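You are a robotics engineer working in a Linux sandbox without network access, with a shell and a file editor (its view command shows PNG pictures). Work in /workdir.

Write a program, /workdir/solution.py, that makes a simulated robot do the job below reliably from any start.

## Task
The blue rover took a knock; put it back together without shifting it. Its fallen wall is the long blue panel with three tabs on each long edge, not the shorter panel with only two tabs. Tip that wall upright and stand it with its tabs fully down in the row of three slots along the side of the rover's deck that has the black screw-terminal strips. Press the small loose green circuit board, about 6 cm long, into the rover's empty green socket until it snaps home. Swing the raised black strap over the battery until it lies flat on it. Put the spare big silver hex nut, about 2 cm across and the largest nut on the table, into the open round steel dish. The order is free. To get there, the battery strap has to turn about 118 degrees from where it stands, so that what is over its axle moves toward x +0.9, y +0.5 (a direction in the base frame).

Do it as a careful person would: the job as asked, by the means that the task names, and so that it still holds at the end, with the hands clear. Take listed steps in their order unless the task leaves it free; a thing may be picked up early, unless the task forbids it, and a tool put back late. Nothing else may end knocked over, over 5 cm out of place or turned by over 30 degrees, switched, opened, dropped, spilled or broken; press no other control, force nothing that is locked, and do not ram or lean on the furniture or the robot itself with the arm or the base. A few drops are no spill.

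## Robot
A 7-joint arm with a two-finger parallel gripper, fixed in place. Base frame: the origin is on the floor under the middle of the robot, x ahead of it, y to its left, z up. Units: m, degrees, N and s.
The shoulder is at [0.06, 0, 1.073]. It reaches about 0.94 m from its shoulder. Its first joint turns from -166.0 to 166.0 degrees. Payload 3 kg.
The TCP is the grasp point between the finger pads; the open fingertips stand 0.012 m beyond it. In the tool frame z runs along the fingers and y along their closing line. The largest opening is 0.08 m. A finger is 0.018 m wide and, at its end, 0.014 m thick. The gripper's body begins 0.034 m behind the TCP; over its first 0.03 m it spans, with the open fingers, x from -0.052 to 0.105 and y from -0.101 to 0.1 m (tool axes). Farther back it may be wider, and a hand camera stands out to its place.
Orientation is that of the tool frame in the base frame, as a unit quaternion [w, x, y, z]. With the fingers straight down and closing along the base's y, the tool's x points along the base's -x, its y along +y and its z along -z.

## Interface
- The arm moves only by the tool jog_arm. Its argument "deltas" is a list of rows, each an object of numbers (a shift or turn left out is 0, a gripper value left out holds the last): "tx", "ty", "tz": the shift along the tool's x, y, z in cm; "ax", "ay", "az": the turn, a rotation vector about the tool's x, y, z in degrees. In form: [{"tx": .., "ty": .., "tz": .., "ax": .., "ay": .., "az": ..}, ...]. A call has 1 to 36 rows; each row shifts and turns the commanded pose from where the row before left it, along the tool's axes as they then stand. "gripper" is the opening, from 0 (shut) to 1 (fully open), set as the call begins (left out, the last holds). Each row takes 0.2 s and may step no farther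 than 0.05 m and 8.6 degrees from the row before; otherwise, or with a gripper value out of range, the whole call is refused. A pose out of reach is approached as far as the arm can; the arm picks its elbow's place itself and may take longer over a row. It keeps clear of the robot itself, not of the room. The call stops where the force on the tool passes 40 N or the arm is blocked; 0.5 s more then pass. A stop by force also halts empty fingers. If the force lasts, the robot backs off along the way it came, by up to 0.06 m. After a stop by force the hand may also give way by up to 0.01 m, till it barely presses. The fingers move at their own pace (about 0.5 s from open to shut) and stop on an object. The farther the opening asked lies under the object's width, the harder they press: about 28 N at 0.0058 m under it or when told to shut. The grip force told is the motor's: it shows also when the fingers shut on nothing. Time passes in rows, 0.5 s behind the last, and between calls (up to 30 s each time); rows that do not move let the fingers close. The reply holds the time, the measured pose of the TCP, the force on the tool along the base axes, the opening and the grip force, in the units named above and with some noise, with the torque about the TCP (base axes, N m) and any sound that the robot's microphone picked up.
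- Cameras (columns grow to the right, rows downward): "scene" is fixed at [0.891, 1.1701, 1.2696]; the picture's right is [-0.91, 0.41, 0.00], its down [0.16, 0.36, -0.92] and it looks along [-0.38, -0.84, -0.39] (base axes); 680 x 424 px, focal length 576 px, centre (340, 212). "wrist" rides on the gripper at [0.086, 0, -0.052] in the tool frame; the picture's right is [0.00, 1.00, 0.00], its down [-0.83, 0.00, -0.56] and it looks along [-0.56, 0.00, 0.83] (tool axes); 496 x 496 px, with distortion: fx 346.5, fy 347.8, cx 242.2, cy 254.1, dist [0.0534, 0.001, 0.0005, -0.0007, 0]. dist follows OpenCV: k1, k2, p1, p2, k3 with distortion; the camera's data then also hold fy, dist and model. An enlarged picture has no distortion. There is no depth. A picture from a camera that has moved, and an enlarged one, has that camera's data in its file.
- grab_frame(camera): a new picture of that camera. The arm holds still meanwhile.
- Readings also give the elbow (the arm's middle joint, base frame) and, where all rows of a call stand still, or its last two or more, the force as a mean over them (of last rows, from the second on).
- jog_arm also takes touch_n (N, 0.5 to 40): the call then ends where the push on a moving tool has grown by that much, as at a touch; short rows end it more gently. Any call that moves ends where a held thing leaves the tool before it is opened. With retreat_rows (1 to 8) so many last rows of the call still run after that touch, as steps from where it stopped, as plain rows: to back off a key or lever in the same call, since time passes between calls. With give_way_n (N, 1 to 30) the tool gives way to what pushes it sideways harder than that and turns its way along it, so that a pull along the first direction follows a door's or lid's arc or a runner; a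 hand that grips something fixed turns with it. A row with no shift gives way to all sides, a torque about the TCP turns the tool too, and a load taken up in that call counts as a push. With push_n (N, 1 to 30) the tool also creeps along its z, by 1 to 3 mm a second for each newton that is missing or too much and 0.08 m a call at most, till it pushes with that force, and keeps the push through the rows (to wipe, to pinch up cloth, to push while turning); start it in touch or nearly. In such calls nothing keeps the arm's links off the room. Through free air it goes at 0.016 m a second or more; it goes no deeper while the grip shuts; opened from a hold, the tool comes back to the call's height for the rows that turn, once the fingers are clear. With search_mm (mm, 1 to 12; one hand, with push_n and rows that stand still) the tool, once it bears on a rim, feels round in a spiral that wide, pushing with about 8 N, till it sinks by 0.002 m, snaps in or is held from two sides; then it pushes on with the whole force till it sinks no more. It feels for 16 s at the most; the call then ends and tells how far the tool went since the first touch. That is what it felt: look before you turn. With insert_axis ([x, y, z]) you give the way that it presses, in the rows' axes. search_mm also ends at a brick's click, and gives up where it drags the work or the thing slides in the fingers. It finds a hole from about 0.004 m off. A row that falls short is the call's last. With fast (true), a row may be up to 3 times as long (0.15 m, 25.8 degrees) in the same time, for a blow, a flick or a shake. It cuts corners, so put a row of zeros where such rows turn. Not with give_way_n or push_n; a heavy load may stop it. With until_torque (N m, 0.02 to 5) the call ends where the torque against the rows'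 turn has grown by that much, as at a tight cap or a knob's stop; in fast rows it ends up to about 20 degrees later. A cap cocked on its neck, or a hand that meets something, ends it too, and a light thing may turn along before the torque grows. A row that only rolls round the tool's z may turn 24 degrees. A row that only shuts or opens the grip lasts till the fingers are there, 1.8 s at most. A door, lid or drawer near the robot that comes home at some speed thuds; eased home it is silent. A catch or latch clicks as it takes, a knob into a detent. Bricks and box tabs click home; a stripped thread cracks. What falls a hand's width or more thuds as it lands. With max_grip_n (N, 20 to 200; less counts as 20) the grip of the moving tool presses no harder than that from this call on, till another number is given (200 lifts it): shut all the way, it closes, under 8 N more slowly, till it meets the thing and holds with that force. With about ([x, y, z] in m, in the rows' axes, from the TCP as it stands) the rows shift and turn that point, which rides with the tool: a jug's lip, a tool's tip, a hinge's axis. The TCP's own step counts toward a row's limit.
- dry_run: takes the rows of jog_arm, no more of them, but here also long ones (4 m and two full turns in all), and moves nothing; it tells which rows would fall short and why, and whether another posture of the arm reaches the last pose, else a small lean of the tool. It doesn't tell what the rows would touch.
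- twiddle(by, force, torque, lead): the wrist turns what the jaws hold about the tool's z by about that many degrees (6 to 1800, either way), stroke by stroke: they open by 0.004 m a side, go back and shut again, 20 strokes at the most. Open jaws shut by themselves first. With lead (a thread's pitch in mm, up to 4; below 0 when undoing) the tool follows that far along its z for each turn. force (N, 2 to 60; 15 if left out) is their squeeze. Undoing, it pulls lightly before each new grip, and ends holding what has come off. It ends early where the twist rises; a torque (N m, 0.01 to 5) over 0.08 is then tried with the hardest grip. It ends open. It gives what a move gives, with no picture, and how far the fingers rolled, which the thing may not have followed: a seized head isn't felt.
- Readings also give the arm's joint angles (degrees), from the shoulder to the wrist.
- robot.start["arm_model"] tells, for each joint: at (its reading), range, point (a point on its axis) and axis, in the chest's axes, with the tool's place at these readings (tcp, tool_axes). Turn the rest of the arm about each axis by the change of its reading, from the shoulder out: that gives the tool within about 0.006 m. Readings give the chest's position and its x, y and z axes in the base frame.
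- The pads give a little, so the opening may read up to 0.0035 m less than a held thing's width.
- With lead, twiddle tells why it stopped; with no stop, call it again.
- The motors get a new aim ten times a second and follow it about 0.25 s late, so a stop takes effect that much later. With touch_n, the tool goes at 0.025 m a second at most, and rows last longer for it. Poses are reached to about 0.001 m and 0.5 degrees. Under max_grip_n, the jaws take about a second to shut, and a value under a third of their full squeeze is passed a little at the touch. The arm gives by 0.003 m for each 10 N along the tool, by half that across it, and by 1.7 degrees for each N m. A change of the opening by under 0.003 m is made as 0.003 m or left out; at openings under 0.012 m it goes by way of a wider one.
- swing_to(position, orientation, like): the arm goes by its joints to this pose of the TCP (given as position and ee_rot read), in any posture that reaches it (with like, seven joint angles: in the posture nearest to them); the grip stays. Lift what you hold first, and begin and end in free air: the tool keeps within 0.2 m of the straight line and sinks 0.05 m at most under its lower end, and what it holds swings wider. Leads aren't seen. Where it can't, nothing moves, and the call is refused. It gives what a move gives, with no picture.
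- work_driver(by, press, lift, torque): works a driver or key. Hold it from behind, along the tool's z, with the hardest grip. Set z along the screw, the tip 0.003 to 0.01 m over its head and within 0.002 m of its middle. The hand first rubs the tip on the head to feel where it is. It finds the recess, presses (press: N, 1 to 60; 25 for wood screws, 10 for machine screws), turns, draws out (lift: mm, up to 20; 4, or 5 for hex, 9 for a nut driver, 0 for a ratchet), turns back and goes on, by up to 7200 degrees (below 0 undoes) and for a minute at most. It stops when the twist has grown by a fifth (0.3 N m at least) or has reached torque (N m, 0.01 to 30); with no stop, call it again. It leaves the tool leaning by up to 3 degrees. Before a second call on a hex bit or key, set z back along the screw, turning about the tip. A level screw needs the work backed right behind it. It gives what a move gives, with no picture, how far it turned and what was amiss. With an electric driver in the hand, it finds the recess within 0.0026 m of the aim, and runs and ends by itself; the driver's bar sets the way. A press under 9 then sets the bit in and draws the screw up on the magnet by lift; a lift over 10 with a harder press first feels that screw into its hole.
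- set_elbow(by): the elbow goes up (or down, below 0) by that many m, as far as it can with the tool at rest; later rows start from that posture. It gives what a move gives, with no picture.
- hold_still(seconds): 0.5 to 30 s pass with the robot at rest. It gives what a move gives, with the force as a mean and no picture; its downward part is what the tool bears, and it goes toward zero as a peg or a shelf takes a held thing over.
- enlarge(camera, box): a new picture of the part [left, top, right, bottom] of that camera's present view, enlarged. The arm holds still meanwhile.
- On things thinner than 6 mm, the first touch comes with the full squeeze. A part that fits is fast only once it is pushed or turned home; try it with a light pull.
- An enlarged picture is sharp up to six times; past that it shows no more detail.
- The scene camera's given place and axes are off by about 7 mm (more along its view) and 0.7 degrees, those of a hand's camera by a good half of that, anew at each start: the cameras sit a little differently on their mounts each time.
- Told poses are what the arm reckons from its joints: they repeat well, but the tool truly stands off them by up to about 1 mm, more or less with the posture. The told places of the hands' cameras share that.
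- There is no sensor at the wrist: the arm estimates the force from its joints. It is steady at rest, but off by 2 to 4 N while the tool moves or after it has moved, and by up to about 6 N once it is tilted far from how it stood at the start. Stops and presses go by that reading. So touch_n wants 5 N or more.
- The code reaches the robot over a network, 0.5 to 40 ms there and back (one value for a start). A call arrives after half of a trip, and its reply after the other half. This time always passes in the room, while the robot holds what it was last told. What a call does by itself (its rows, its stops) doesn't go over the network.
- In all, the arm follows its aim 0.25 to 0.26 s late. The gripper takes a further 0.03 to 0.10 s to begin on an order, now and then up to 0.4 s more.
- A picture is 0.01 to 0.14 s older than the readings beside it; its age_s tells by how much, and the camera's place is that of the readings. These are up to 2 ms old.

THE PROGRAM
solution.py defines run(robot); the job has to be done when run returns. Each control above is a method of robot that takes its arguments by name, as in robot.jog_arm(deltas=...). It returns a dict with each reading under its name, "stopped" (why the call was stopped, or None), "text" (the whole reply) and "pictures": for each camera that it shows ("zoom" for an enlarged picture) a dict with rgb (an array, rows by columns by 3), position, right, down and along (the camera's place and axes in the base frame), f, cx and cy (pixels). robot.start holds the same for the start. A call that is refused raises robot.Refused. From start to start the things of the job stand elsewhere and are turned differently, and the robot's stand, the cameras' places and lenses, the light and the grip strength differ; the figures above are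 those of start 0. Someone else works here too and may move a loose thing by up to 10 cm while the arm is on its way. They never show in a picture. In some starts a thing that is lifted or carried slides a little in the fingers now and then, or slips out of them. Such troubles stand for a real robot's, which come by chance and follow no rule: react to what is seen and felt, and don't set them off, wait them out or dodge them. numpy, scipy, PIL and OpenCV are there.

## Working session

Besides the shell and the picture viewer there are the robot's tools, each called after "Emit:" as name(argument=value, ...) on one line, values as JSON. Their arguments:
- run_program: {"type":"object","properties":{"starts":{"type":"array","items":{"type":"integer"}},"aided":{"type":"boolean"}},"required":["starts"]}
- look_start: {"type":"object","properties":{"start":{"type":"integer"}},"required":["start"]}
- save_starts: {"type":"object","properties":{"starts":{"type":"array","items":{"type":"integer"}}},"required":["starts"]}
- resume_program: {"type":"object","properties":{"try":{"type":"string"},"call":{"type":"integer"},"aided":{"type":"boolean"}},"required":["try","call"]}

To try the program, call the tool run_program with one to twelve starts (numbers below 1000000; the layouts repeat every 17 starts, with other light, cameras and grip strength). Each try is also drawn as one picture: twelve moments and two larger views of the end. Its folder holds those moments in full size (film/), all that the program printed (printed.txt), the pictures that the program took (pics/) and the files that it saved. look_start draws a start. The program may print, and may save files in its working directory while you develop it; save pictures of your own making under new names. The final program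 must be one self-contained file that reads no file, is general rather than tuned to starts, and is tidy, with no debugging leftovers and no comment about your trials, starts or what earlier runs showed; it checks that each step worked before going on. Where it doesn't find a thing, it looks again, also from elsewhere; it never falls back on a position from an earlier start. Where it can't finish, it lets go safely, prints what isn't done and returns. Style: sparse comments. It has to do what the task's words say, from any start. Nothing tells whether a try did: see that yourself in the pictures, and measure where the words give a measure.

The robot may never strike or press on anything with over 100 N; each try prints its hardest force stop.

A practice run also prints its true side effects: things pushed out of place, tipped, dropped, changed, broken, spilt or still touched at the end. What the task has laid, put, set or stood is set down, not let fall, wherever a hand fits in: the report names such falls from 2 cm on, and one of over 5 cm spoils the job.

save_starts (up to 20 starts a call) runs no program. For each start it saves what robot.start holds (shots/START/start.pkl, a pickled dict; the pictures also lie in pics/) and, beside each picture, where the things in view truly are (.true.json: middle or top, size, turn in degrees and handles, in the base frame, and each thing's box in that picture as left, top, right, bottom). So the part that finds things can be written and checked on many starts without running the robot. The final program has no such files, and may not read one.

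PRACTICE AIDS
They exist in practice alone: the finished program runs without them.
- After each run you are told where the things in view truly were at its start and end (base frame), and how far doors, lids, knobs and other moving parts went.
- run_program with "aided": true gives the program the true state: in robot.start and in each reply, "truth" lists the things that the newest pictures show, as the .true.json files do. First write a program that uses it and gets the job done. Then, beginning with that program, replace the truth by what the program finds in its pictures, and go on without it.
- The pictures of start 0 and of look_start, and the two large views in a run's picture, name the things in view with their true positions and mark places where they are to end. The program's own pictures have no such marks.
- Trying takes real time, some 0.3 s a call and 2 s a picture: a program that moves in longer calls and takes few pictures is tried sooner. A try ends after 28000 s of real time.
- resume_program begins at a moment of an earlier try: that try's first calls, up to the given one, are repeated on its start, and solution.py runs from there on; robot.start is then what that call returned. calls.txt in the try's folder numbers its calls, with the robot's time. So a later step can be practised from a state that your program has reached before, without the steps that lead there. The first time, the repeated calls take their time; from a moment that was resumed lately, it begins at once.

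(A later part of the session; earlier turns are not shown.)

```bash
cd /workdir && sed -n 420,860p solution.py
```

```text
        outside = (abs(local) - np.divide(size, 2)).max(1).reshape(len(ticks), -1)
        inner, rim = (0.5 - outside / cell).clip(0, 1), (outside > cell) & (outside < cell + border)
        scores.append(cv2.filter2D(colour, -1, inner / inner.sum() - rim / rim.sum(), borderType=cv2.BORDER_CONSTANT))
    scores = np.array(scores)
    return [level(points[at], yaws[scores[:, at[0], at[1]].argmax()])
            for at in peaks(scores.max(0), count, 28, least)]


def find_rings(view, middle, half, radii, least, count):
    """Middles of round things with edges at these radii, the likeliest first."""
    cell = max(radii) / 12 if max(radii) < 20 else max(radii) / 30
    points, rgb, shown = view.plan(middle, half, cell)
    dx, dy = (cv2.Sobel(np.log(rgb[..., 1] + 20), cv2.CV_32F, *order, scale=0.25) for order in ((1, 0), (0, 1)))
    power = (dx * dx + dy * dy + 0.06 ** 2) / (shown + 1e-9)
    ticks = np.arange(-int(max(radii) / cell) - 3, int(max(radii) / cell) + 4)
    x, y = np.meshgrid(ticks, ticks)
    ring = sum(np.exp(-(np.hypot(x, y) - radius / cell) ** 2) for radius in radii)
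    angle = 2 * np.arctan2(y, x)
    score = (cv2.filter2D(np.float32((dx * dx - dy * dy) / power), -1, ring * np.cos(angle) / ring.sum())
             + cv2.filter2D(np.float32(2 * dx * dy / power), -1, ring * np.sin(angle) / ring.sum()))
    return [points[at] for at in peaks(score, count, max(radii) / cell, least)]


def features(view):
    grey = cv2.cvtColor(np.uint8(255 * (view.rgb / 255) ** 0.6), cv2.COLOR_RGB2GRAY)
    spots, keys = cv2.SIFT_create(contrastThreshold=0.02).detectAndCompute(grey, None)
    if len(spots) < 2:
        return np.zeros((0, 2)), np.zeros((0, 128), np.float32)
    return cv2.KeyPoint_convert(spots) - 0.25, keys


class Print:
    """The markings of a flat face, learnt from one picture so that it can be found among clutter."""

    def __init__(self, view, pose, height, half_size):
        pixels, keys = features(view)
        points = view.cast(pixels, pose.nudged(z=height)) + height * UP
        inside = (abs(points[:, :2]) < half_size).all(1)
        self.points, self.keys = points[inside], keys[inside]

    def pairs(self, view):
        pixels, keys = features(view)
        matches = [pair[0] for pair in cv2.BFMatcher().knnMatch(self.keys, keys, k=2)
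                   if pair and pair[0].distance < 0.8 * pair[1].distance]
        points, pixels = self.points[[m.queryIdx for m in matches]], pixels[[m.trainIdx for m in matches]]
        if len(matches) >= 10:
            mapping, good = cv2.estimateAffine2D(np.float32(points[:, :2]), pixels, ransacReprojThreshold=7)
            if good.sum() >= 10 and np.linalg.det(mapping[:, :2]) < -3:
                return view, points[good[:, 0] > 0], pixels[good[:, 0] > 0]
        return None

    def find(self, views, height):
        """The face's pose, if it shows in the views; it lies roughly level at about that height."""
        found = list(islice(filter(None, map(self.pairs, views)), 3))
        if not found:
            return None
        view, points, pixels = found[0]
        seen = view.cast(pixels, Pose(height * UP))
        turn = ((seen - seen.mean(0))[:, :2] @ [1, 1j] * ((points - points.mean(0))[:, :2] @ [1, -1j])).sum()
        start = level(seen.mean(0) + height * UP, np.angle(turn, deg=True)).nudged(*-points.mean(0))

        def errors(x):
            return np.concatenate([(view.project(start.nudged(*x)(points)) - pixels).ravel()
                                   for view, points, pixels in found] + [x[3:5] / 10])

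        return start.nudged(*least_squares(errors, np.zeros(6), loss='soft_l1').x)


class Part:
    """A loose thing: its shape, and how to guess at its poses in a picture of a level top."""

    def __init__(self, name, shape, guess, radius, reaches, within, least):
        self.name, self.shape, self.guess, self.radius = name, shape, guess, radius
        self.reaches, self.within, self.least = reaches, within, least
        self.pose = self.view = self.width = self.yard = None
        self.misses = 0

    def confirm(self, views, guesses, slack=None):
        """Takes on the pose that fits best, if it fits well."""
        score, pose = best_fit(views, self.shape, guesses, self.reaches, self.within, slack)
        if score >= self.least:
            self.pose, self.view = pose, views[0]
        return score >= self.least


def flips(pose):
    return [pose.nudged(rz=yaw).nudged(rx=roll) for yaw in (0, 180) for roll in (0, 180)]


def guess_wall(view, middle, half):
    return [flips(patch.nudged(z=SHEET / 2 - 8))
            for patch in find_patches(view, middle + UP * 8, half, BLUE, (255, 62), 0.4, 2)]


def guess_board(view, middle, half):
    return [[patch.nudged(rz=yaw) for yaw in (0, 180)]
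            for patch in find_patches(view, middle + UP * BOARD.half, half, GREEN, (52, 21), 0.25, 3)]


def guess_nut(view, middle, half):
    return [[level(point - 2 * UP, yaw) for yaw in range(0, 60, 10)]
            for point in find_rings(view, middle + 6 * UP, half, (9, NUT_BORE), 0.12, 4)]


def guess_dish(view, middle, half):
    return [[Pose(point - DISH_HEIGHT * UP)]
            for point in find_rings(view, middle + DISH_HEIGHT * UP, half, (DISH_RADIUS,), 0.15, 3)]


# ---------------------------------------------------------------- the arm

SHOULDER = np.array([60.0, 0.0, 1073.0])
FINGERTIP, WRIST, FULL_GAP, CAMERA_LEAN = 12.4, -210.0, 80.0, 34.2
CRUISE = BENCH_HEIGHT + DECK_HEIGHT + 150
HAND_POINTS = np.vstack([lattice((-34, 0, 34), np.linspace(-101, 101, 9), (-34, -65, -100)),
                         lattice((-52, 52, 80, 105), (-22, 22), (-34, -70))])


def hand(position, yaw, lean=0.0):
    """Fingers down and the camera looking toward yaw; lean tips the camera toward straight down."""
    return level(position, yaw).nudged(ry=180 + lean)


def azimuth(position):
    return bearing(position - SHOULDER)


def hand_angles(pose):
    """Yaw and lean, the yaw counted within the range of the last joint."""
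    middle = azimuth(pose.p) + 46
    return np.array([middle + wrap(bearing(pose.R[:, 1]) - 90 - middle),
                     np.degrees(np.arctan2(pose.R[2, 0], -pose.R[2, 2]))])


def rows_through(start, way, step, turn):
    rows = []
    for goal in way:
        change = start.inverse() @ goal
        count = int(max(np.linalg.norm(change.p) / step, np.linalg.norm(change.twist) / turn)) + 1
        spin = change.twist / count
        for i in range(count):
            shift = change.p @ Pose().nudged(0, 0, 0, *spin * i).R / count / 10
            rows.append(dict(zip(('tx', 'ty', 'tz', 'ax', 'ay', 'az'), map(float, (*shift, *spin)))))
        start = goal
    return rows


def route(start, goal, height, laden=True):
    """Up to that height, across, and down to the goal; an empty hand makes wide turns upright."""
    first, last = (pose + UP * max(0, height - pose.p[2]) for pose in (start, goal))
    angles, change = hand_angles(first), hand_angles(last) - hand_angles(first)
    if apart(first.p, last.p) < 3 and abs(change).max() < 8:
        return [goal]
    stops = np.linspace(0, 1, 3 + int(abs(change[0]) // 45))[1:-1]
    keep = (1, laden or abs(change[0]) < 60)
    return [first, *(hand(first.p + t * (last.p - first.p), *(angles + t * change) * keep) for t in stops), last, goal]


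class Arm:
    def __init__(self, robot):
        self.robot, self.lens, self.sounds = robot, robot.start['pictures']['wrist'], ''
        self.read(robot.start)
        self.aim, self.hub = self.pose, None
        self.mount = self.pose.inverse() @ told_place(self.lens)

    def read(self, reply):
        w, x, y, z = reply['ee_rot']
        self.pose = Pose(1000 * np.array(reply['position']), Rotation.from_quat([x, y, z, w]).as_matrix())
        self.gap, self.stopped, self.rested = 1000 * reply['width'], reply['stopped'], False
        self.joints = reply['joint angles']
        self.sounds += str(reply.get('heard') or '')

    def rest(self):
        if not self.rested:
            self.read(self.robot.hold_still(seconds=0.5))
            self.rested = True

    def jog(self, way, step, turn=7, **options):
        rows = rows_through(self.aim, way, step, turn)
        for i in range(0, len(rows), 36):
            self.read(self.robot.jog_arm(deltas=rows[i:i + 36], **options))
            if self.stopped:
                break
        astray = self.stopped or np.linalg.norm(self.pose.p - way[-1].p) > 1.2
        self.aim = self.pose if astray else way[-1]

    def move(self, *way, step=40, **options):
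        self.jog(way, step, **options)
        if self.stopped or np.linalg.norm(self.pose.p - way[-1].p) > 20:
            raise Trouble(f'a move ended early ({self.stopped})')

    def travel(self, goal, **options):
        self.move(*route(self.aim, goal, CRUISE, laden=False), **options)
        if goal.p[2] > CRUISE and abs(self.joints[2]) > 35:
            self.unwind()

    def unwind(self):
        """The elbow drifts sideways as the hand turns to and fro; this brings it back over the arm."""
        aim, heading = self.aim, azimuth(self.aim.p)
        like = [heading, 10, 0, self.joints[3], 0, self.joints[5], heading - hand_angles(aim)[0]]
        orientation = np.roll(Rotation.from_matrix(aim.R).as_quat(), 1)
        with suppress(self.robot.Refused):
            self.read(self.robot.swing_to(position=(aim.p / 1000).tolist(), orientation=orientation.tolist(),
                                          like=[float(angle) for angle in like]))
        if self.stopped:
            self.aim = self.pose
            raise Trouble(f'a swing ended early ({self.stopped})')

    def reaches(self, goal, *onward):
        # A lamp hangs over the side of the bench, so the wrist rises high only near the hub of the work.
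        wrist = goal((0, 0, WRIST))
        if self.hub is not None and wrist[2] + WRIST > CRUISE + 15 and apart(wrist, self.hub) > 420:
            return False
        rows = rows_through(self.aim, route(self.aim, goal, CRUISE, laden=False) + list(onward), 2000, 90)
        return 'would fall short: row' not in self.robot.dry_run(deltas=rows)['text']

    def settle(self, goal, within=0.3, lever=40):
        """Closes in on the goal till points up to lever along the tool's x are within that of their places."""
        probes = np.array([(lever, 0, lever / 2), (-lever, 0, lever / 2)])
        self.move(goal, step=10)
        for _ in range(6):
            self.rest()
            if apart(self.pose(probes), goal(probes)).max() < within and abs(self.pose.p - goal.p)[2] < 0.7:
                break
            self.aim = self.pose
            self.move(goal.nudged(rz=1) + 2 * UP, goal)

    def feel_to(self, goal, beyond=0, short=3, down=-UP):
        """Creeps to the goal, or that far beyond it, till it touches; false if it is stopped too far short."""
        for force in (5, 7, 9):
            self.jog([goal + beyond * down], 1.4, touch_n=force)
            if 'left the tool' in str(self.stopped):
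                raise Trouble('the load slipped out of the fingers')
            if (goal.p - self.pose.p) @ down < short:
                return True
        return False

    def press(self, force):
        self.read(self.robot.jog_arm(deltas=[{}] * 5, push_n=force))
        # The command stays sunk by as much as the arm gives.
        self.aim = self.pose + UP * -0.3 * force

    def rub(self, x, y, force):
        """Slides by that much along the tool's x and y while it pushes along its z."""
        self.read(self.robot.jog_arm(deltas=[{'tx': x / 20, 'ty': y / 20}] * 2, push_n=force))
        self.aim = self.pose + UP * -0.3 * force

    def grip(self, gap, **options):
        self.read(self.robot.jog_arm(deltas=[{}], gripper=gap / FULL_GAP, **options))
        if options or self.stopped:
            self.aim = self.pose

    def looking_at(self, target, distance, yaw, lean=CAMERA_LEAN):
        tool = hand((0, 0, 0), yaw, lean)
        return tool + (target - (tool @ self.mount)([0, 0, distance]))

    def look_around(self, target, ways, radius=np.inf):
        """Yields pictures of the target from those of the (yaw, lean, distance) that the arm reaches."""
        for yaw, lean, distance in ways:
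            pose = self.looking_at(target, distance, yaw, lean)
            if self.reaches(pose):
                self.travel(pose, gripper=1.0)
                yield self.look(target, radius)

    def load_pattern(self):
        """The fine markings on the strip that runs from between the fingers toward the camera."""
        view = self.look()
        xs, ys = np.arange(0, 80, 0.25), np.arange(-4.5, 4.6, 0.25)
        red = view.sample(view.project(self.pose(lattice(xs, ys, [0]))).reshape(len(ys), len(xs), 2))[..., 0]
        fine, coarse = (cv2.GaussianBlur(np.log(red + 10), (0, 0), blur) for blur in (1, 4))
        return np.tanh(10 * (fine - coarse))

    def look(self, target=None, radius=0):
        """A picture from the wrist, enlarged to that radius about the target if one is given."""
        self.rest()
        camera = self.pose @ self.mount
        whole = View(self.lens, camera)
        half = np.inf if target is None else max(42, radius * whole.pixels_per_mm(target))
        if half > 220:
            return View(self.robot.grab_frame(camera='wrist')['pictures']['wrist'], camera, self.gap)
        middle = whole.project([target])[0].clip(half, whole.size - half)
        corners = [int(c) for c in (*middle - half, *middle + half)]
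        return View(self.robot.enlarge(camera='wrist', box=corners)['pictures']['zoom'], camera, self.gap)


# ---------------------------------------------------------------- the job

TRIES, HAND_ROOM = 8, 147
SPIRAL = np.array([0.14 * angle * np.array([np.cos(angle), np.sin(angle)]) for angle in 3.5 * np.arange(40) ** 0.5])

Grasp = namedtuple('Grasp', 'tool width gap onward', defaults=[()])


class Job:
    def __init__(self, robot):
        self.arm, self.rover, self.bench = Arm(robot), None, BENCH_HEIGHT
        self.wall = Part('wall', WALL, guess_wall, 150, (12, 8, 4, 2, 1), 0.8, 0.7)
        self.board = Part('board', BOARD, guess_board, 38, (4, 2.5, 1.5, 0.7), 0.35, 0.6)
        self.nut = Part('nut', NUT, guess_nut, 20, (2.5, 1.5, 1, 0.6), 0.4, 0.75)
        self.dish = Part('dish', dish_edges, guess_dish, 60, (4, 3, 2, 1), 1.2, 0.5)
        self.load = self.held = self.put_down = None
        self.board_print = self.wall_home = None
        self.strap_pressed = self.board_snapped = self.board_pressed = False

    def see_to(self, is_done, step):
        """Repeats the step till it is seen to be done; returns what is amiss if it never is."""
        amiss = 'it did not hold'
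        for attempt in range(TRIES + 1):
            try:
                if is_done():
                    return None
                if attempt < TRIES:
                    step()
            except (Trouble, self.arm.robot.Refused) as trouble:
                amiss = str(trouble)
                self.recover()
        return amiss

    def recover(self):
        """Sets down what is still in the fingers and lifts the hand clear."""
        arm = self.arm
        with suppress(Trouble, arm.robot.Refused):
            if self.put_down:
                arm.grip(0)
            if self.put_down and arm.gap > 1:
                far = apart(arm.aim.p, self.put_down.p) > 20
                arm.move(*route(arm.aim, self.put_down + 25 * UP, self.rover.p[2] + 90 if far else 0), step=15)
                arm.feel_to(self.put_down, 6, 20)
        with suppress(Trouble, arm.robot.Refused):
            self.let_go()

    # ---- finding things

    def look_down(self, spot, height):
        """Puts the camera straight over the spot, or as near to that as the arm reaches."""
        now = hand_angles(self.arm.aim)[0]
        for lean in (CAMERA_LEAN, 50):
            for yaw in sorted(azimuth(spot) + np.array([-90, 90, 135, 170]), key=lambda y: abs(y - now)):
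                pose = self.arm.looking_at(spot, height, yaw, lean)
                if self.arm.reaches(pose):
                    self.arm.travel(pose, gripper=1.0)
                    return True
        return False

    def spots_about(self, middle, spacing, height):
        """Places ahead of the robot and in its reach, to the left of middle first."""
        centre = level((*middle[:2], height), azimuth(middle))
        around = [centre.nudged(rz=angle)((spacing, 0, 0)) for angle in (110, 70, -110, -70, 0)]
        return [spot for spot in around if 380 < apart(spot, SHOULDER) < 850]

    def find_rover(self):
        arm, height = self.arm, BENCH_HEIGHT + DECK_HEIGHT
        picture = arm.robot.grab_frame(camera='scene')['pictures']['scene']
        ahead = np.array([600, 0, height])
        patches = find_patches(View(picture, told_place(picture)), ahead, 700, BLUE, DECK_SIZE, 0.1)
        spots = [patch.p for patch in patches if 300 < apart(patch.p, SHOULDER) < 850]
        spots += [ahead] + self.spots_about(ahead, 330, height)
        arm.move(arm.aim + 0.4 * (spots[0] - arm.aim.p) * [1, 1, 0])
        for spot in spots:
            for _ in range(2):
                if not self.look_down(spot, 380):
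                    break
                view = arm.look()
                patches = find_patches(view, spot, 280, BLUE, DECK_SIZE, 0.15, 1)
                if not patches:
                    break
                guesses = [patches[0].nudged(rz=yaw).nudged(*-DECK_MIDDLE) for yaw in range(0, 360, 90)]
                score, rover = best_fit([view], rover_edges, guesses, (14, 10, 6, 4, 2, 1), 1, (20, 20, 8, 0, 0, 5))
                if score > 0.7 and apart(rover(DECK_MIDDLE), spot) < 100:
                    return self.calibrate(rover, view)
                spot = patches[0].p
        raise Trouble('the rover was not found')

    def calibrate(self, rover, view):
        """Views of the deck from all sides give both the rover's pose and the camera's true mount."""
        arm, middle = self.arm, rover(DECK_MIDDLE)
        ways = np.array([(-80, 0, 270), (0, 0, 270), (90, 34, 260), (120, 0, 270), (170, 34, 340)])
        views = [view, *arm.look_around(middle, ways + (azimuth(middle), 0, 0))]
        rover, correction = fit(views, rover_edges, rover, (20, 20, 8, 0, 0, 5),
                                (24, 18, 14, 11, 8, 6, 4, 3, 2, 1.5, 1), (4, 4, 8, 0.6, 0.6, 0.6))
        if agreement(views, rover_edges, rover, 1) < 0.7:
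            raise Trouble('the views of the rover disagree')
        arm.mount, arm.hub = arm.mount @ correction, middle
        self.rover, self.bench = rover, rover.p[2] - DECK_HEIGHT

    def measure_rover(self, over, *targets):
        """The rover as it shows from the posture of work, in which the arm's own errors cancel."""
        arm = self.arm
        poses = (hand(self.rover(over), self.rover.yaw + yaw) for yaw in (-90, 90))
        pose = next(filter(arm.reaches, poses), None)
        if pose is None:
            raise Trouble('the rover is out of reach')
        arm.travel(pose, gripper=1.0)
        views = [arm.look()] + [arm.look(self.rover(target), 50) for target in targets]
        score, rover = best_fit(views, rover_edges, [self.rover], (5, 3, 2, 1, 0.7), 0.6, (3, 3, 1, 0, 0, 0.5))
        if score < 0.6:
            self.find_rover()
            raise Trouble('the rover was not where it had been')
        return rover

    def seek(self, part, spot, half):
        """Looks for the part on the bench about the spot, from where the camera is."""
        for guesses in part.guess(self.arm.look(), np.array([*spot[:2], self.bench]), half):
            if self.off_deck(guesses[0].p) > 0 and part.confirm([self.arm.look(guesses[0].p, part.radius)], guesses):
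                return True
        return False

    def locate(self, part):
        known = [other.pose.p for other in (part, self.dish, self.nut) if other.pose]
        for spot in known[:2] + self.spots_about(self.rover(DECK_MIDDLE), 350, self.bench):
            spot = np.array([*spot[:2], self.bench])
            if self.look_down(spot, 390) and self.seek(part, spot, 280):
                return
        raise Trouble(f'the {part.name} was not found')

    def check_place(self, part):
        if not part.confirm([self.arm.look(part.pose.p, part.radius)], [part.pose]):
            raise Trouble(f'the {part.name} has left its place')

    def off_deck(self, points):
        return (abs(self.rover.inverse()(points) - DECK_MIDDLE)[..., :2] - np.divide(DECK_SIZE, 2)).max(-1)

    def way_out(self, points, distance):
        """The shortest shift that brings the points that far off the deck."""
        axes = self.rover.R.T[:2]
        shifts = (length * sign * axis for length in range(0, 700, 5) for sign in (1, -1) for axis in axes)
        return next(shift for shift in shifts if (self.off_deck(points + shift) > distance).all())

    # ---- handling things

    def floor(self, points):
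        """How high the bench, the rover or the dish may reach under each point."""
        fittings = np.where(self.rover.inverse()(points)[:, 0] > 12, 32, 8)
        heights = np.where(self.off_deck(points) < 28, DECK_HEIGHT + fittings, 3)
        if self.dish.pose:
            heights = np.maximum(heights, (apart(points, self.dish.pose.p) < DISH_RADIUS + 20) * (DISH_HEIGHT + 5))
        return self.bench + heights

    def clear(self, tool):
        body = tool(HAND_POINTS)
        return (body[:, 2] > self.floor(body)).all()
```

```bash
cd /workdir && sed -n 860,1305p solution.py; cp solution.py old/final_v8.py; rm -rf old/src_v8; cp -r src old/src_v8
```

```text
        return (body[:, 2] > self.floor(body)).all()

    def approach(self, part, grasps, distance):
        """Stops that far short of a workable grasp, another one after each miss; returns it in the part's axes."""
        arm = self.arm
        workable = (g for g in grasps if all(map(self.clear, [g.tool, *g.onward[-1:]]))
                    and arm.reaches(g.tool.nudged(z=-distance), g.tool, *g.onward))
        workable = list(islice(workable, part.misses + 1))
        if not workable:
            raise Trouble(f'there is no way to the {part.name}')
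        tool, part.width, gap, _ = workable[part.misses % len(workable)]
        arm.travel(tool.nudged(z=-distance), gripper=gap / FULL_GAP)
        return part.pose.inverse() @ tool

    def take(self, part, grasp, beyond=0, **options):
        """Shuts the fingers on the part, the grasp given in its axes."""
        arm, tool = self.arm, part.pose @ grasp
        part.misses += 1
        if not arm.feel_to(tool, beyond, down=tool.R[:, 2]):
            raise Trouble(f'something is in the way at the {part.name}')
        arm.grip(0, **options)
        held = arm.pose.inverse() @ part.pose
        self.load, self.held, self.put_down = part, held + (0, grasp.inverse().p[1] - held.p[1], 0), arm.pose
        part.pose = arm.pose @ self.held
        self.check_hold()
        part.misses = 0

    def check_hold(self):
        if not np.min(self.load.width) - 3.5 < self.arm.gap < np.max(self.load.width) + 2.5:
            raise Trouble(f'the {self.load.name} is not in the fingers')

    def carry(self, *way):
        self.arm.move(*way, step=14)
        self.load.pose = self.arm.pose @ self.held
        self.check_hold()

    def lift_gently(self, put_down):
        """A load that is caught on the rover is left there; a free one has that place to be put down."""
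        self.put_down = None
        self.arm.move(self.arm.aim + 8 * UP, step=2, touch_n=8)
        self.put_down = put_down

    def let_go(self, rise=40):
        if self.load:
            self.load.pose = self.arm.pose @ self.held
        self.load = self.put_down = None
        self.arm.grip(min(self.arm.gap + 7, FULL_GAP))
        self.arm.move(self.arm.aim + UP * np.clip(CRUISE - self.arm.aim.p[2], 0, rise), step=10)

    # ---- the strap

    def strap_is_flat(self):
        if not (self.strap_pressed and self.look_down(self.rover(STRAP_AXLE + (25, 0, 0)), 230)):
            return False
        view = self.arm.look()
        green = [tint(view.sample(view.project(self.rover(STRAP_AXLE + lattice(range(12, 44, 3), ys, [3])))[None]),
                      GREEN).mean() for ys in (range(-6, 7, 3), range(-45, -25, 3))]
        return green[0] < 0.3 * green[1]

    def shut_strap(self):
        arm = self.arm
        for yaw in (0, 180):
            way = [hand(self.rover(STRAP_AXLE + (x, 0, z + FINGERTIP)), self.rover.yaw + yaw)
                   for x, z in ((-50, 90), (-48, 34), (5, 34), (25, 28), (30, 12), (30, 3))]
            if arm.reaches(*way):
                break
        arm.travel(way[0], gripper=0.0)
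        arm.move(way[1], step=10, touch_n=12)
        arm.move(*way[2:5], step=5, touch_n=12)
        if not arm.feel_to(way[5], 5):
            raise Trouble('the strap does not go down')
        arm.press(8)
        self.strap_pressed = True
        arm.move(way[5] + 70 * UP, step=15)

    # ---- the nut

    def nut_is_in_dish(self):
        self.locate(self.dish)
        floor = self.dish.pose.p + DISH_FLOOR * UP
        view = self.arm.look(floor, 40)
        return any(apart(guesses[0].p, floor) < 32 and self.nut.confirm([view], guesses)
                   for guesses in guess_nut(view, floor, 35))

    def stow_nut(self):
        arm, nut, dish = self.arm, self.nut, self.dish
        self.locate(nut)
        spot = np.array([*nut.pose.p[:2], self.bench + 1.7])
        tools = [hand(spot, nut.pose.yaw + turn, lean).nudged(z=-FINGERTIP - 0.15 * abs(lean))
                 for lean in (0, -15) for turn in range(30, 360, 60)]

        def awkwardness(tool):
            crowding = max(0, DISH_RADIUS + 12 - apart(tool([(0, 24, 0), (0, -24, 0)]), dish.pose.p).min())
            return 20 * crowding + abs(hand_angles(tool) - (azimuth(spot) + 20, 0)) @ (1, 20)

        grasp = self.approach(nut, [Grasp(tool, NUT_FLATS, 28) for tool in sorted(tools, key=awkwardness)], 45)
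        self.check_place(nut)
        self.take(nut, grasp)
        spot = dish.pose.p + UP * (DISH_FLOOR + 1)
        yaws = hand_angles(arm.aim)[0], azimuth(spot)
        drops = (hand(spot, yaw, lean).nudged(z=-FINGERTIP) for yaw, lean in zip(yaws, (0, -15)))
        drop = next((drop for drop in drops if arm.reaches(drop + 12 * (drop.p - SHOULDER) / 800)), None)
        if drop is None:
            raise Trouble('the dish is out of reach')
        self.carry(*route(arm.aim, drop + 30 * UP, drop.p[2] + 30))
        drop = dish.pose.inverse() @ drop
        self.check_place(dish)
        if not arm.feel_to(dish.pose @ drop, 5, 4):
            raise Trouble('something is in the way in the dish')
        self.let_go()

    # ---- the board

    def trace_board(self):
        """Finds the board by its print near where it was last; false if it does not show there."""
        arm, board = self.arm, self.board
        height = self.rover(SEAT.p)[2] if self.off_deck(board.pose.p) < 20 else self.bench
        spot = np.array([*board.pose.p[:2], height])
        # Glare or a steep tilt may hide the print from some sides.
        ways = [(azimuth(spot) + yaw, lean, self.rover.p[2] + 265 - height)
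                for yaw, lean in ((-90, 34), (-90, 8), (-90, 52), (0, 0), (90, 34), (90, 0), (150, 10))]
        for _ in arm.look_around(spot, ways):
            for shift in sorted(lattice((-60, 0, 60), (-60, 0, 60), [0]), key=np.linalg.norm):
                pose = self.board_print.find([arm.look(spot + shift, 50)], height)
                if pose and self.bench - 15 < pose.p[2] < self.rover.p[2] + 55:
                    board.pose = self.board_print.find(arm.look_around(pose.p, ways, 40), pose.p[2]) or pose
                    return True
        return False

    def find_board(self):
        """Its print tells which face is up; on the bench its outline tells its place more closely."""
        board = self.board
        if self.board_print and self.trace_board():
            if board.pose.p[2] < self.bench + 4:
                spot = np.array([*board.pose.p[:2], self.bench + BOARD.half])
                board.confirm([self.arm.look(spot, board.radius)], [level(spot, board.pose.yaw)])
            return
        self.locate(board)
        if not self.board_print:
            self.board_print = Print(board.view, board.pose, 1.2, (25, 9.5))
            board.yard = level(board.pose.p + self.way_out([board.pose.p], HAND_ROOM), self.rover.yaw)
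        elif not self.board_print.find([board.view], self.bench):
            board.pose = board.pose.nudged(rx=180)

    def board_is_on(self, seat):
        off = seat.inverse() @ self.board.pose
        return np.linalg.norm(off.p[:2]) < 2.3 and off.tilt < 8 and abs(off.R[0, 1]) < 0.1

    def grasps_across_board(self, width, xs=(0,)):
        pose = self.board.pose
        return [Grasp(hand(pose((x, 0, 0)) + UP * (FINGERTIP - BOARD.half), pose.yaw + turn), width, 31)
                for turn in (0, 180) for x in xs]

    def grasps_by_shield(self, *turns):
        """The shield stands proud of the board, so these need no room beside it."""
        return [Grasp(self.board.pose @ hand(SHIELD + FINGERTIP * UP, turn), SHIELD_WIDTH, 16) for turn in turns]

    def fetch_board(self):
        """Takes it wherever the fingers fit, however it leans, and lays it in its yard."""
        arm, board = self.arm, self.board
        xs = np.array([0, 12, 21, -12]) * np.copysign(1, board.pose.R[2, 0])
        grasps = self.grasps_by_shield(90, 270) if board.pose.R[2, 2] > 0.85 else []
        grasp = self.approach(board, grasps + self.grasps_across_board((4, BOARD_WIDTH), xs), 45)
        self.take(board, grasp, 3 + abs(board.pose.R[2, 1]) * BOARD_WIDTH / 2, give_way_n=5)
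        hang = max(FINGERTIP, arm.pose.p[2] - board.pose(BOARD.points)[:, 2].min())
        place = hand(board.yard.p + hang * UP, board.yard.yaw)
        self.lift_gently(place)
        self.carry(*route(arm.aim, place + 15 * UP, self.floor(board.pose(BOARD.points)).max() + hang + 18))
        arm.feel_to(place, 8, 15)
        self.let_go()

    def drag_board(self):
        """Slides it out from beside the deck under the shut fingertips."""
        arm, board = self.arm, self.board
        yaw = bearing(-self.way_out([board.pose.p], HAND_ROOM))
        tools = [hand(board.pose((x, 0, 0)) + 3 * UP, yaw, lean).nudged(x=0.3 * lean, z=0.15 * lean - FINGERTIP)
                 for x in (0, 20, -20) for lean in (0, -20)]
        tool = board.pose @ self.approach(board, [Grasp(tool, 0, 0) for tool in tools], 40)
        if not arm.feel_to(tool, 6, 6):
            board.misses += 1
            raise Trouble('something is in the way at the board')
        shift = (board.yard.p - board.pose.p) * [1, 1, 0]
        arm.press(8)
        arm.move(hand(arm.pose.p + shift, yaw) + (arm.aim.p - arm.pose.p), step=4, push_n=8)
        board.pose += shift
        arm.move(arm.aim + 40 * UP, step=10)

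    def flip_board(self):
        """Takes it by one end, swings the other through under the fingers and lays it over on that."""
        arm, board = self.arm, self.board
        spot = level((*board.pose.p[:2], self.bench), board.yard.yaw)
        tool, foot = spot @ hand((-19, 0, 0), 0, -16).nudged(z=-FINGERTIP - 2.4), board.yard.nudged(rz=180)
        arc = [foot.nudged(ry=angle) @ hand((0, 0, 43), 0, 82 - 1.7 * angle).nudged(z=-FINGERTIP)
               for angle in range(6, 80, 8)]
        way = [*route(tool, foot @ hand((0, 0, 70), 0), foot.p[2] + 70), arc[0] + 20 * UP]
        self.take(board, self.approach(board, [Grasp(tool, BOARD_WIDTH, 31, way + arc)], 45))
        self.put_down = None
        self.carry(*way)
        arm.move(*arc, step=4)
        self.let_go()

    def lay_board(self, seat):
        """Takes it from the bench, or from where it lies askew on the socket, and lays it on its seat."""
        arm, board = self.arm, self.board
        if board.pose.p[2] < self.bench + 4:
            grasp = self.approach(board, self.grasps_across_board(BOARD_WIDTH), 55)
            self.check_place(board)
        else:
            grasp = self.approach(board, self.grasps_by_shield(0, 180), 55)
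            if arm.feel_to(board.pose @ grasp.nudged(z=-8), down=-board.pose.R[:, 2]):
                arm.settle(board.pose @ grasp.nudged(z=-8), 0.5, 0)
        self.take(board, grasp, 3.5)
        place = seat @ self.held.inverse()
        place = hand(place.p, hand_angles(place)[0])
        # Wires arch over one end of the socket.
        height = place.p[2] + (30 if apart(arm.pose.p, place.p) > 12 else 4)
        self.carry(*route(arm.aim + 4 * UP, place + 6 * UP + 3 * seat.R[:, 0], height))
        arm.settle(place + 6 * UP, 0.35, 25)
        self.check_hold()
        arm.feel_to(place, 3)
        self.let_go(25)
        if not (self.trace_board() and self.board_is_on(seat)):
            raise Trouble('the board lies beside its seat')

    def seat_board(self):
        arm, board = self.arm, self.board
        arm.sounds = ''
        seat = self.measure_rover(SEAT.p + 65 * UP, SEAT.p) @ SEAT
        thumb = hand(seat.p + UP * (FINGERTIP + 2.5), hand_angles(arm.aim)[0])
        self.find_board()
        pose, tools = board.pose, [grasp.tool for grasp in self.grasps_across_board(BOARD_WIDTH)]
        if pose.p[2] < self.bench + 30 and not any(self.clear(tool) and arm.reaches(tool) for tool in tools):
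            return self.drag_board()
        if pose.R[2, 2] < 0:
            off = board.yard.inverse() @ pose
            in_yard = abs(off.p[0]) < 25 and abs(off.p[1]) < 5 and abs(off.R[1, 0]) < 0.07
            return self.flip_board() if in_yard else self.fetch_board()
        if pose.p[2] > self.bench + 4 and (apart(pose.p, seat.p) > 20 or pose.tilt > 20 or board.misses > 1):
            return self.fetch_board()
        if self.board_pressed or not self.board_is_on(seat):
            self.board_pressed = False
            self.lay_board(seat)
        arm.travel(thumb + 20 * UP, gripper=0.0)
        arm.settle(thumb + 6 * UP, 0.5, 0)
        self.board_pressed = arm.feel_to(thumb, 4)
        for force in (10, 14, 18, 22, 26, 30):
            if self.board_pressed and 'snap' not in arm.sounds:
                arm.press(force)
        self.board_snapped = 'snap' in arm.sounds
        arm.move(thumb + 50 * UP, step=10)

    # ---- the wall

    def wall_laid(self, pose):
        """The wall let down onto the bench from this pose: on its tabs if they point downward, else flat."""
        spot = level((*pose.p[:2], self.bench), pose.yaw)
        if pose.R[2, 1] > 0.6:
            return spot.nudged(z=WALL_FOOT, rx=90)
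        return spot.nudged(z=SHEET / 2, rx=0 if pose.R[2, 2] > 0 else 180)

    def wall_is_at(self, pose, within):
        return abs(self.wall.pose(WALL.points) - pose(WALL.points)).max() < within

    def trace_wall(self):
        """Finds the wall near where it was last, however it stands or leans; false if it does not show there."""
        pose, ways = self.wall.pose, np.array([(-60, 34, 360), (0, 0, 340), (70, 0, 340), (150, 0, 340)])
        for _ in range(2):
            spot = np.array([*pose.p[:2], self.bench + 60])
            views = list(self.arm.look_around(spot, ways + (azimuth(spot), 0, 0)))
            if len(views) < 2:
                break
            guesses = [level(spot, pose.yaw).nudged(*shift, rz=turn).nudged(rx=roll)
                       for shift in lattice((-50, 50), (-50, 50), [0]) for turn in (0, 60, -60) for roll in (0, 90)]
            guesses = fit_to_colour(views, WALL.points, BLUE, guesses, self.bench, self.rover(DECK_CORNERS))
            score, pose = best_fit(views, WALL, guesses[:6], (10, 7, 4, 2, 1), 0.8, (8, 8, 8, 3, 3, 3))
            # Edges that lie against the deck's own blue do not show.
            if score > (0.42 if self.off_deck(pose.p) < 20 else 0.6):
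                self.wall.pose = pose
                if self.wall_is_at(self.wall_laid(pose), 3):
                    self.wall.pose = self.wall_laid(pose)
                return True
        return False

    def find_wall(self):
        wall = self.wall
        if wall.pose:
            spot = np.array([*wall.pose.p[:2], self.bench])
            if self.look_down(spot, 390) and self.seek(wall, spot, 280) or self.trace_wall():
                return
        self.locate(wall)
        if not wall.yard:
            # The wall is tipped and turned where it was found lying, though well off the rover.
            wall.yard = level(wall.pose.p, bearing(wall.pose.R[:, 1]) - 90)
            wall.yard += self.way_out([wall.pose.p], 180)

    def wall_in_yard(self):
        pose, yard = self.wall.pose, self.wall.yard
        if self.wall_laid(pose).tilt < 45:
            return yard.nudged(ry=0 if pose.R[2, 2] > 0 else 180)
        turn = 0 if abs(wrap(pose.yaw - yard.yaw)) < 90 else 180
        return self.wall_laid(yard.nudged(y=-WALL_FOOT - SHEET / 2, rz=turn).nudged(rx=90))

    def wall_grasps(self):
        """By its faces if it stands, across it if it lies, else by a middle tab."""
        pose, grasps = self.wall.pose, []
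        along, across, normal = pose.R.T
        depth = -4 * normal[2]
        for side in (1, -1):
            if across[2] > 0.8:
                grasps.append(Grasp(pointing(pose((0, 19, 0)), -across, side * normal), SHEET, 36))
            if abs(normal[2]) > 0.8:
                grasps.append(Grasp(pointing(pose((0, 0, depth)), depth * normal, side * across), 72.7, FULL_GAP))
        for lean in (0, 30, -30, -55):
            for x, y, width in MIDDLE_TABS:
                for side in (1, -1):
                    tool = pointing((0, 0, 0), -UP, side * along).nudged(ry=lean)
                    outward = np.sign(y) * 9 * abs(tool.R[:, 0] @ across)
                    tip = pose((x, y + outward, depth)) + UP * abs(lean * normal[2]) / 7
                    if np.sign(y) * across @ tool.R[:, 2] < 0.15:
                        grasps.append(Grasp(tool + tip, width, 56))
        return [grasp._replace(tool=grasp.tool.nudged(z=-FINGERTIP)) for grasp in grasps]

    def way_to_yard(self, tool):
        """The tool's poses as it draws the wall from under the deck, lifts it over, levels it and turns it."""
        wall, goal, row = self.wall.pose, self.wall_in_yard(), self.rover.R[:, 1]
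        grasp, points = wall.inverse() @ tool, wall(WALL.points)
        out = self.way_out(points[points[:, 2] < self.rover.p[2] - 25], 30)
        across = (goal.p - wall.p - out) * [1, 1, 0]
        along = row * (across @ row)
        shifts = [*np.linspace(0, along, 15), *np.linspace(along, across, 15)]
        swept = np.vstack([points + out + shift for shift in shifts])
        lifted = tool + out + UP * max(12, (self.floor(swept) - swept[:, 2]).max() + 18)
        levelled, place = self.wall_laid(wall + out + across) @ grasp + 35 * UP, goal @ grasp
        return [tool + 3 * UP, tool + 3 * UP + out, lifted, lifted + along, lifted + across, levelled,
                *route(levelled, place + 25 * UP, levelled.p[2]), place]

    def shift_wall(self):
        """Brings the wall back to the yard from where it was put or where it fell."""
        arm, wall = self.arm, self.wall
        grasp = self.approach(wall, (g._replace(onward=self.way_to_yard(g.tool)) for g in self.wall_grasps()), 40)
        if self.wall_is_at(self.wall_laid(wall.pose), 1):
            self.check_place(wall)
        self.take(wall, grasp)
        way, self.put_down = self.way_to_yard(arm.pose), None
        self.carry(*way[:2])
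        self.lift_gently(way[-1])
        self.carry(*way[2:-1])
        arm.feel_to(way[-1], 6, 20)
        self.let_go(60)

    def tip_wall(self):
        arm, wall = self.arm, self.wall
        x, _, width = MIDDLE_TABS[0]
        tool = hand(wall.pose((x, 33.4, 0)), bearing(wall.pose.R[:, 1]), 35).nudged(z=-FINGERTIP)
        grasp = self.approach(wall, [Grasp(tool, width, 56)], 50)
        self.check_place(wall)
        self.take(wall, grasp)
        self.put_down, tool = None, wall.pose @ grasp
        hinge = level(wall.pose((0, -WALL_FOOT, 0)) - UP * SHEET / 2, bearing(wall.pose.R[:, 1]) - 90)
        swings = [hinge.nudged(rx=angle) @ hinge.inverse() for angle in range(0, 91, 6)]
        upright = swings[-1] @ wall.pose
        self.carry(*[swing @ tool + 3 * UP for swing in swings])
        arm.feel_to(swings[-1] @ tool, 5)
        self.load, wall.pose = None, upright
        arm.grip(58)
        arm.move(arm.aim.nudged(z=-20) + 30 * UP, arm.aim.nudged(z=-20) + 80 * UP, step=15)

    def check_seat_in_hand(self, pattern):
        match = cv2.matchTemplate(self.arm.load_pattern(), pattern[4:-4, 40:-40], cv2.TM_CCOEFF_NORMED)
        if abs(match.max(0).argmax() - 40) > 5:
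            raise Trouble('the wall has slid in the fingers')

    def slot_wall(self):
        arm, wall = self.arm, self.wall
        rover = self.measure_rover((0, 15, 75), (0, 55, 0), (0, -25, 0))
        home = rover @ WALL_HOME
        tools = [hand(wall.pose((0, 31.5, 0)), wall.pose.yaw + turn) for turn in (0, 180)]
        change = home @ wall.pose.inverse()
        grasp = self.approach(wall, (Grasp(tool, SHEET, 40) for tool in tools if arm.reaches(change @ tool)), 40)
        self.check_place(wall)
        self.take(wall, grasp)
        pattern = arm.load_pattern()
        seen, _ = fit([arm.look()], WALL, arm.pose @ self.held, (0, 0, 1, 0, 0.3, 0), (1.5, 1, 0.6, 0.4))
        self.held = arm.pose.inverse() @ seen
        place = home @ self.held.inverse()
        place, over = hand(place.p, hand_angles(place)[0]), (SHEET + 15) * UP
        turned = Pose(arm.aim.p, place.R)
        self.carry(*route(arm.aim, turned + 30 * UP, turned.p[2] + 30))
        self.put_down = turned
        self.check_seat_in_hand(pattern)
        lead = rover.R[:, 1] * ((turned.p - place.p) @ rover.R[:, 1])
        for share in (1, 0.5, 0):
            self.carry(place + over + share * lead)
            self.check_seat_in_hand(pattern)
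        arm.settle(place + (SHEET + 3) * UP, 0.3, 85)
        self.check_hold()
        if not arm.feel_to(place + SHEET * UP, 4):
            raise Trouble('something is in the way over the slots')
        for step in np.diff(SPIRAL, axis=0):
            if arm.pose.p[2] < place.p[2] + SHEET - 2.5:
                break
            arm.rub(*step, 5)
        arm.aim = arm.pose
        if not arm.feel_to(place + (arm.pose.p - place.p) * [1, 1, 0], 3, 2):
            raise Trouble('the tabs do not go into the slots')
        arm.press(8)
        self.wall_home = home
        self.let_go(50)

    def stand_wall(self):
        self.wall_home = None
        self.find_wall()
        if not self.wall_is_at(self.wall_in_yard(), 20) or not self.wall_is_at(self.wall_laid(self.wall.pose), 1):
            self.shift_wall()
            self.find_wall()
            if not self.wall_is_at(self.wall_in_yard(), 20):
                raise Trouble('the wall did not stay where it was put')
        if self.wall.pose.tilt < 45:
            self.tip_wall()
        self.slot_wall()

    def wall_is_home(self):
        if not self.wall_home:
            return False
        home, yaw = self.wall_home, self.rover.yaw + 180
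        views = list(self.arm.look_around(home.p, ((yaw, 10, 270), (yaw, -10, 270))))
        score, pose = best_fit(views, wall_top_edges, [home], (6, 4, 2, 1), 0.8, (2, 4, 1, 0.5, 0.5, 2))
        return score > 0.6 and abs((home.inverse() @ pose)(WALL.points) - WALL.points).max() < 4


def run(robot):
    job = Job(robot)
    amiss = job.see_to(lambda: job.rover, job.find_rover)
    if amiss:
        print('Nothing is done:', amiss)
        return
    steps = {'the strap is not shut': (job.strap_is_flat, job.shut_strap),
             'the nut is not in the dish': (job.nut_is_in_dish, job.stow_nut),
             'the board is not in its socket': (lambda: job.board_snapped, job.seat_board),
             'the wall is not in its slots': (job.wall_is_home, job.stand_wall)}
    # The second round checks that all still holds.
    for _ in range(2):
        faults = {name: job.see_to(*step) for name, step in steps.items()}
    for name, amiss in faults.items():
        if amiss:
            print(f'Not done, {name}: {amiss}')
```

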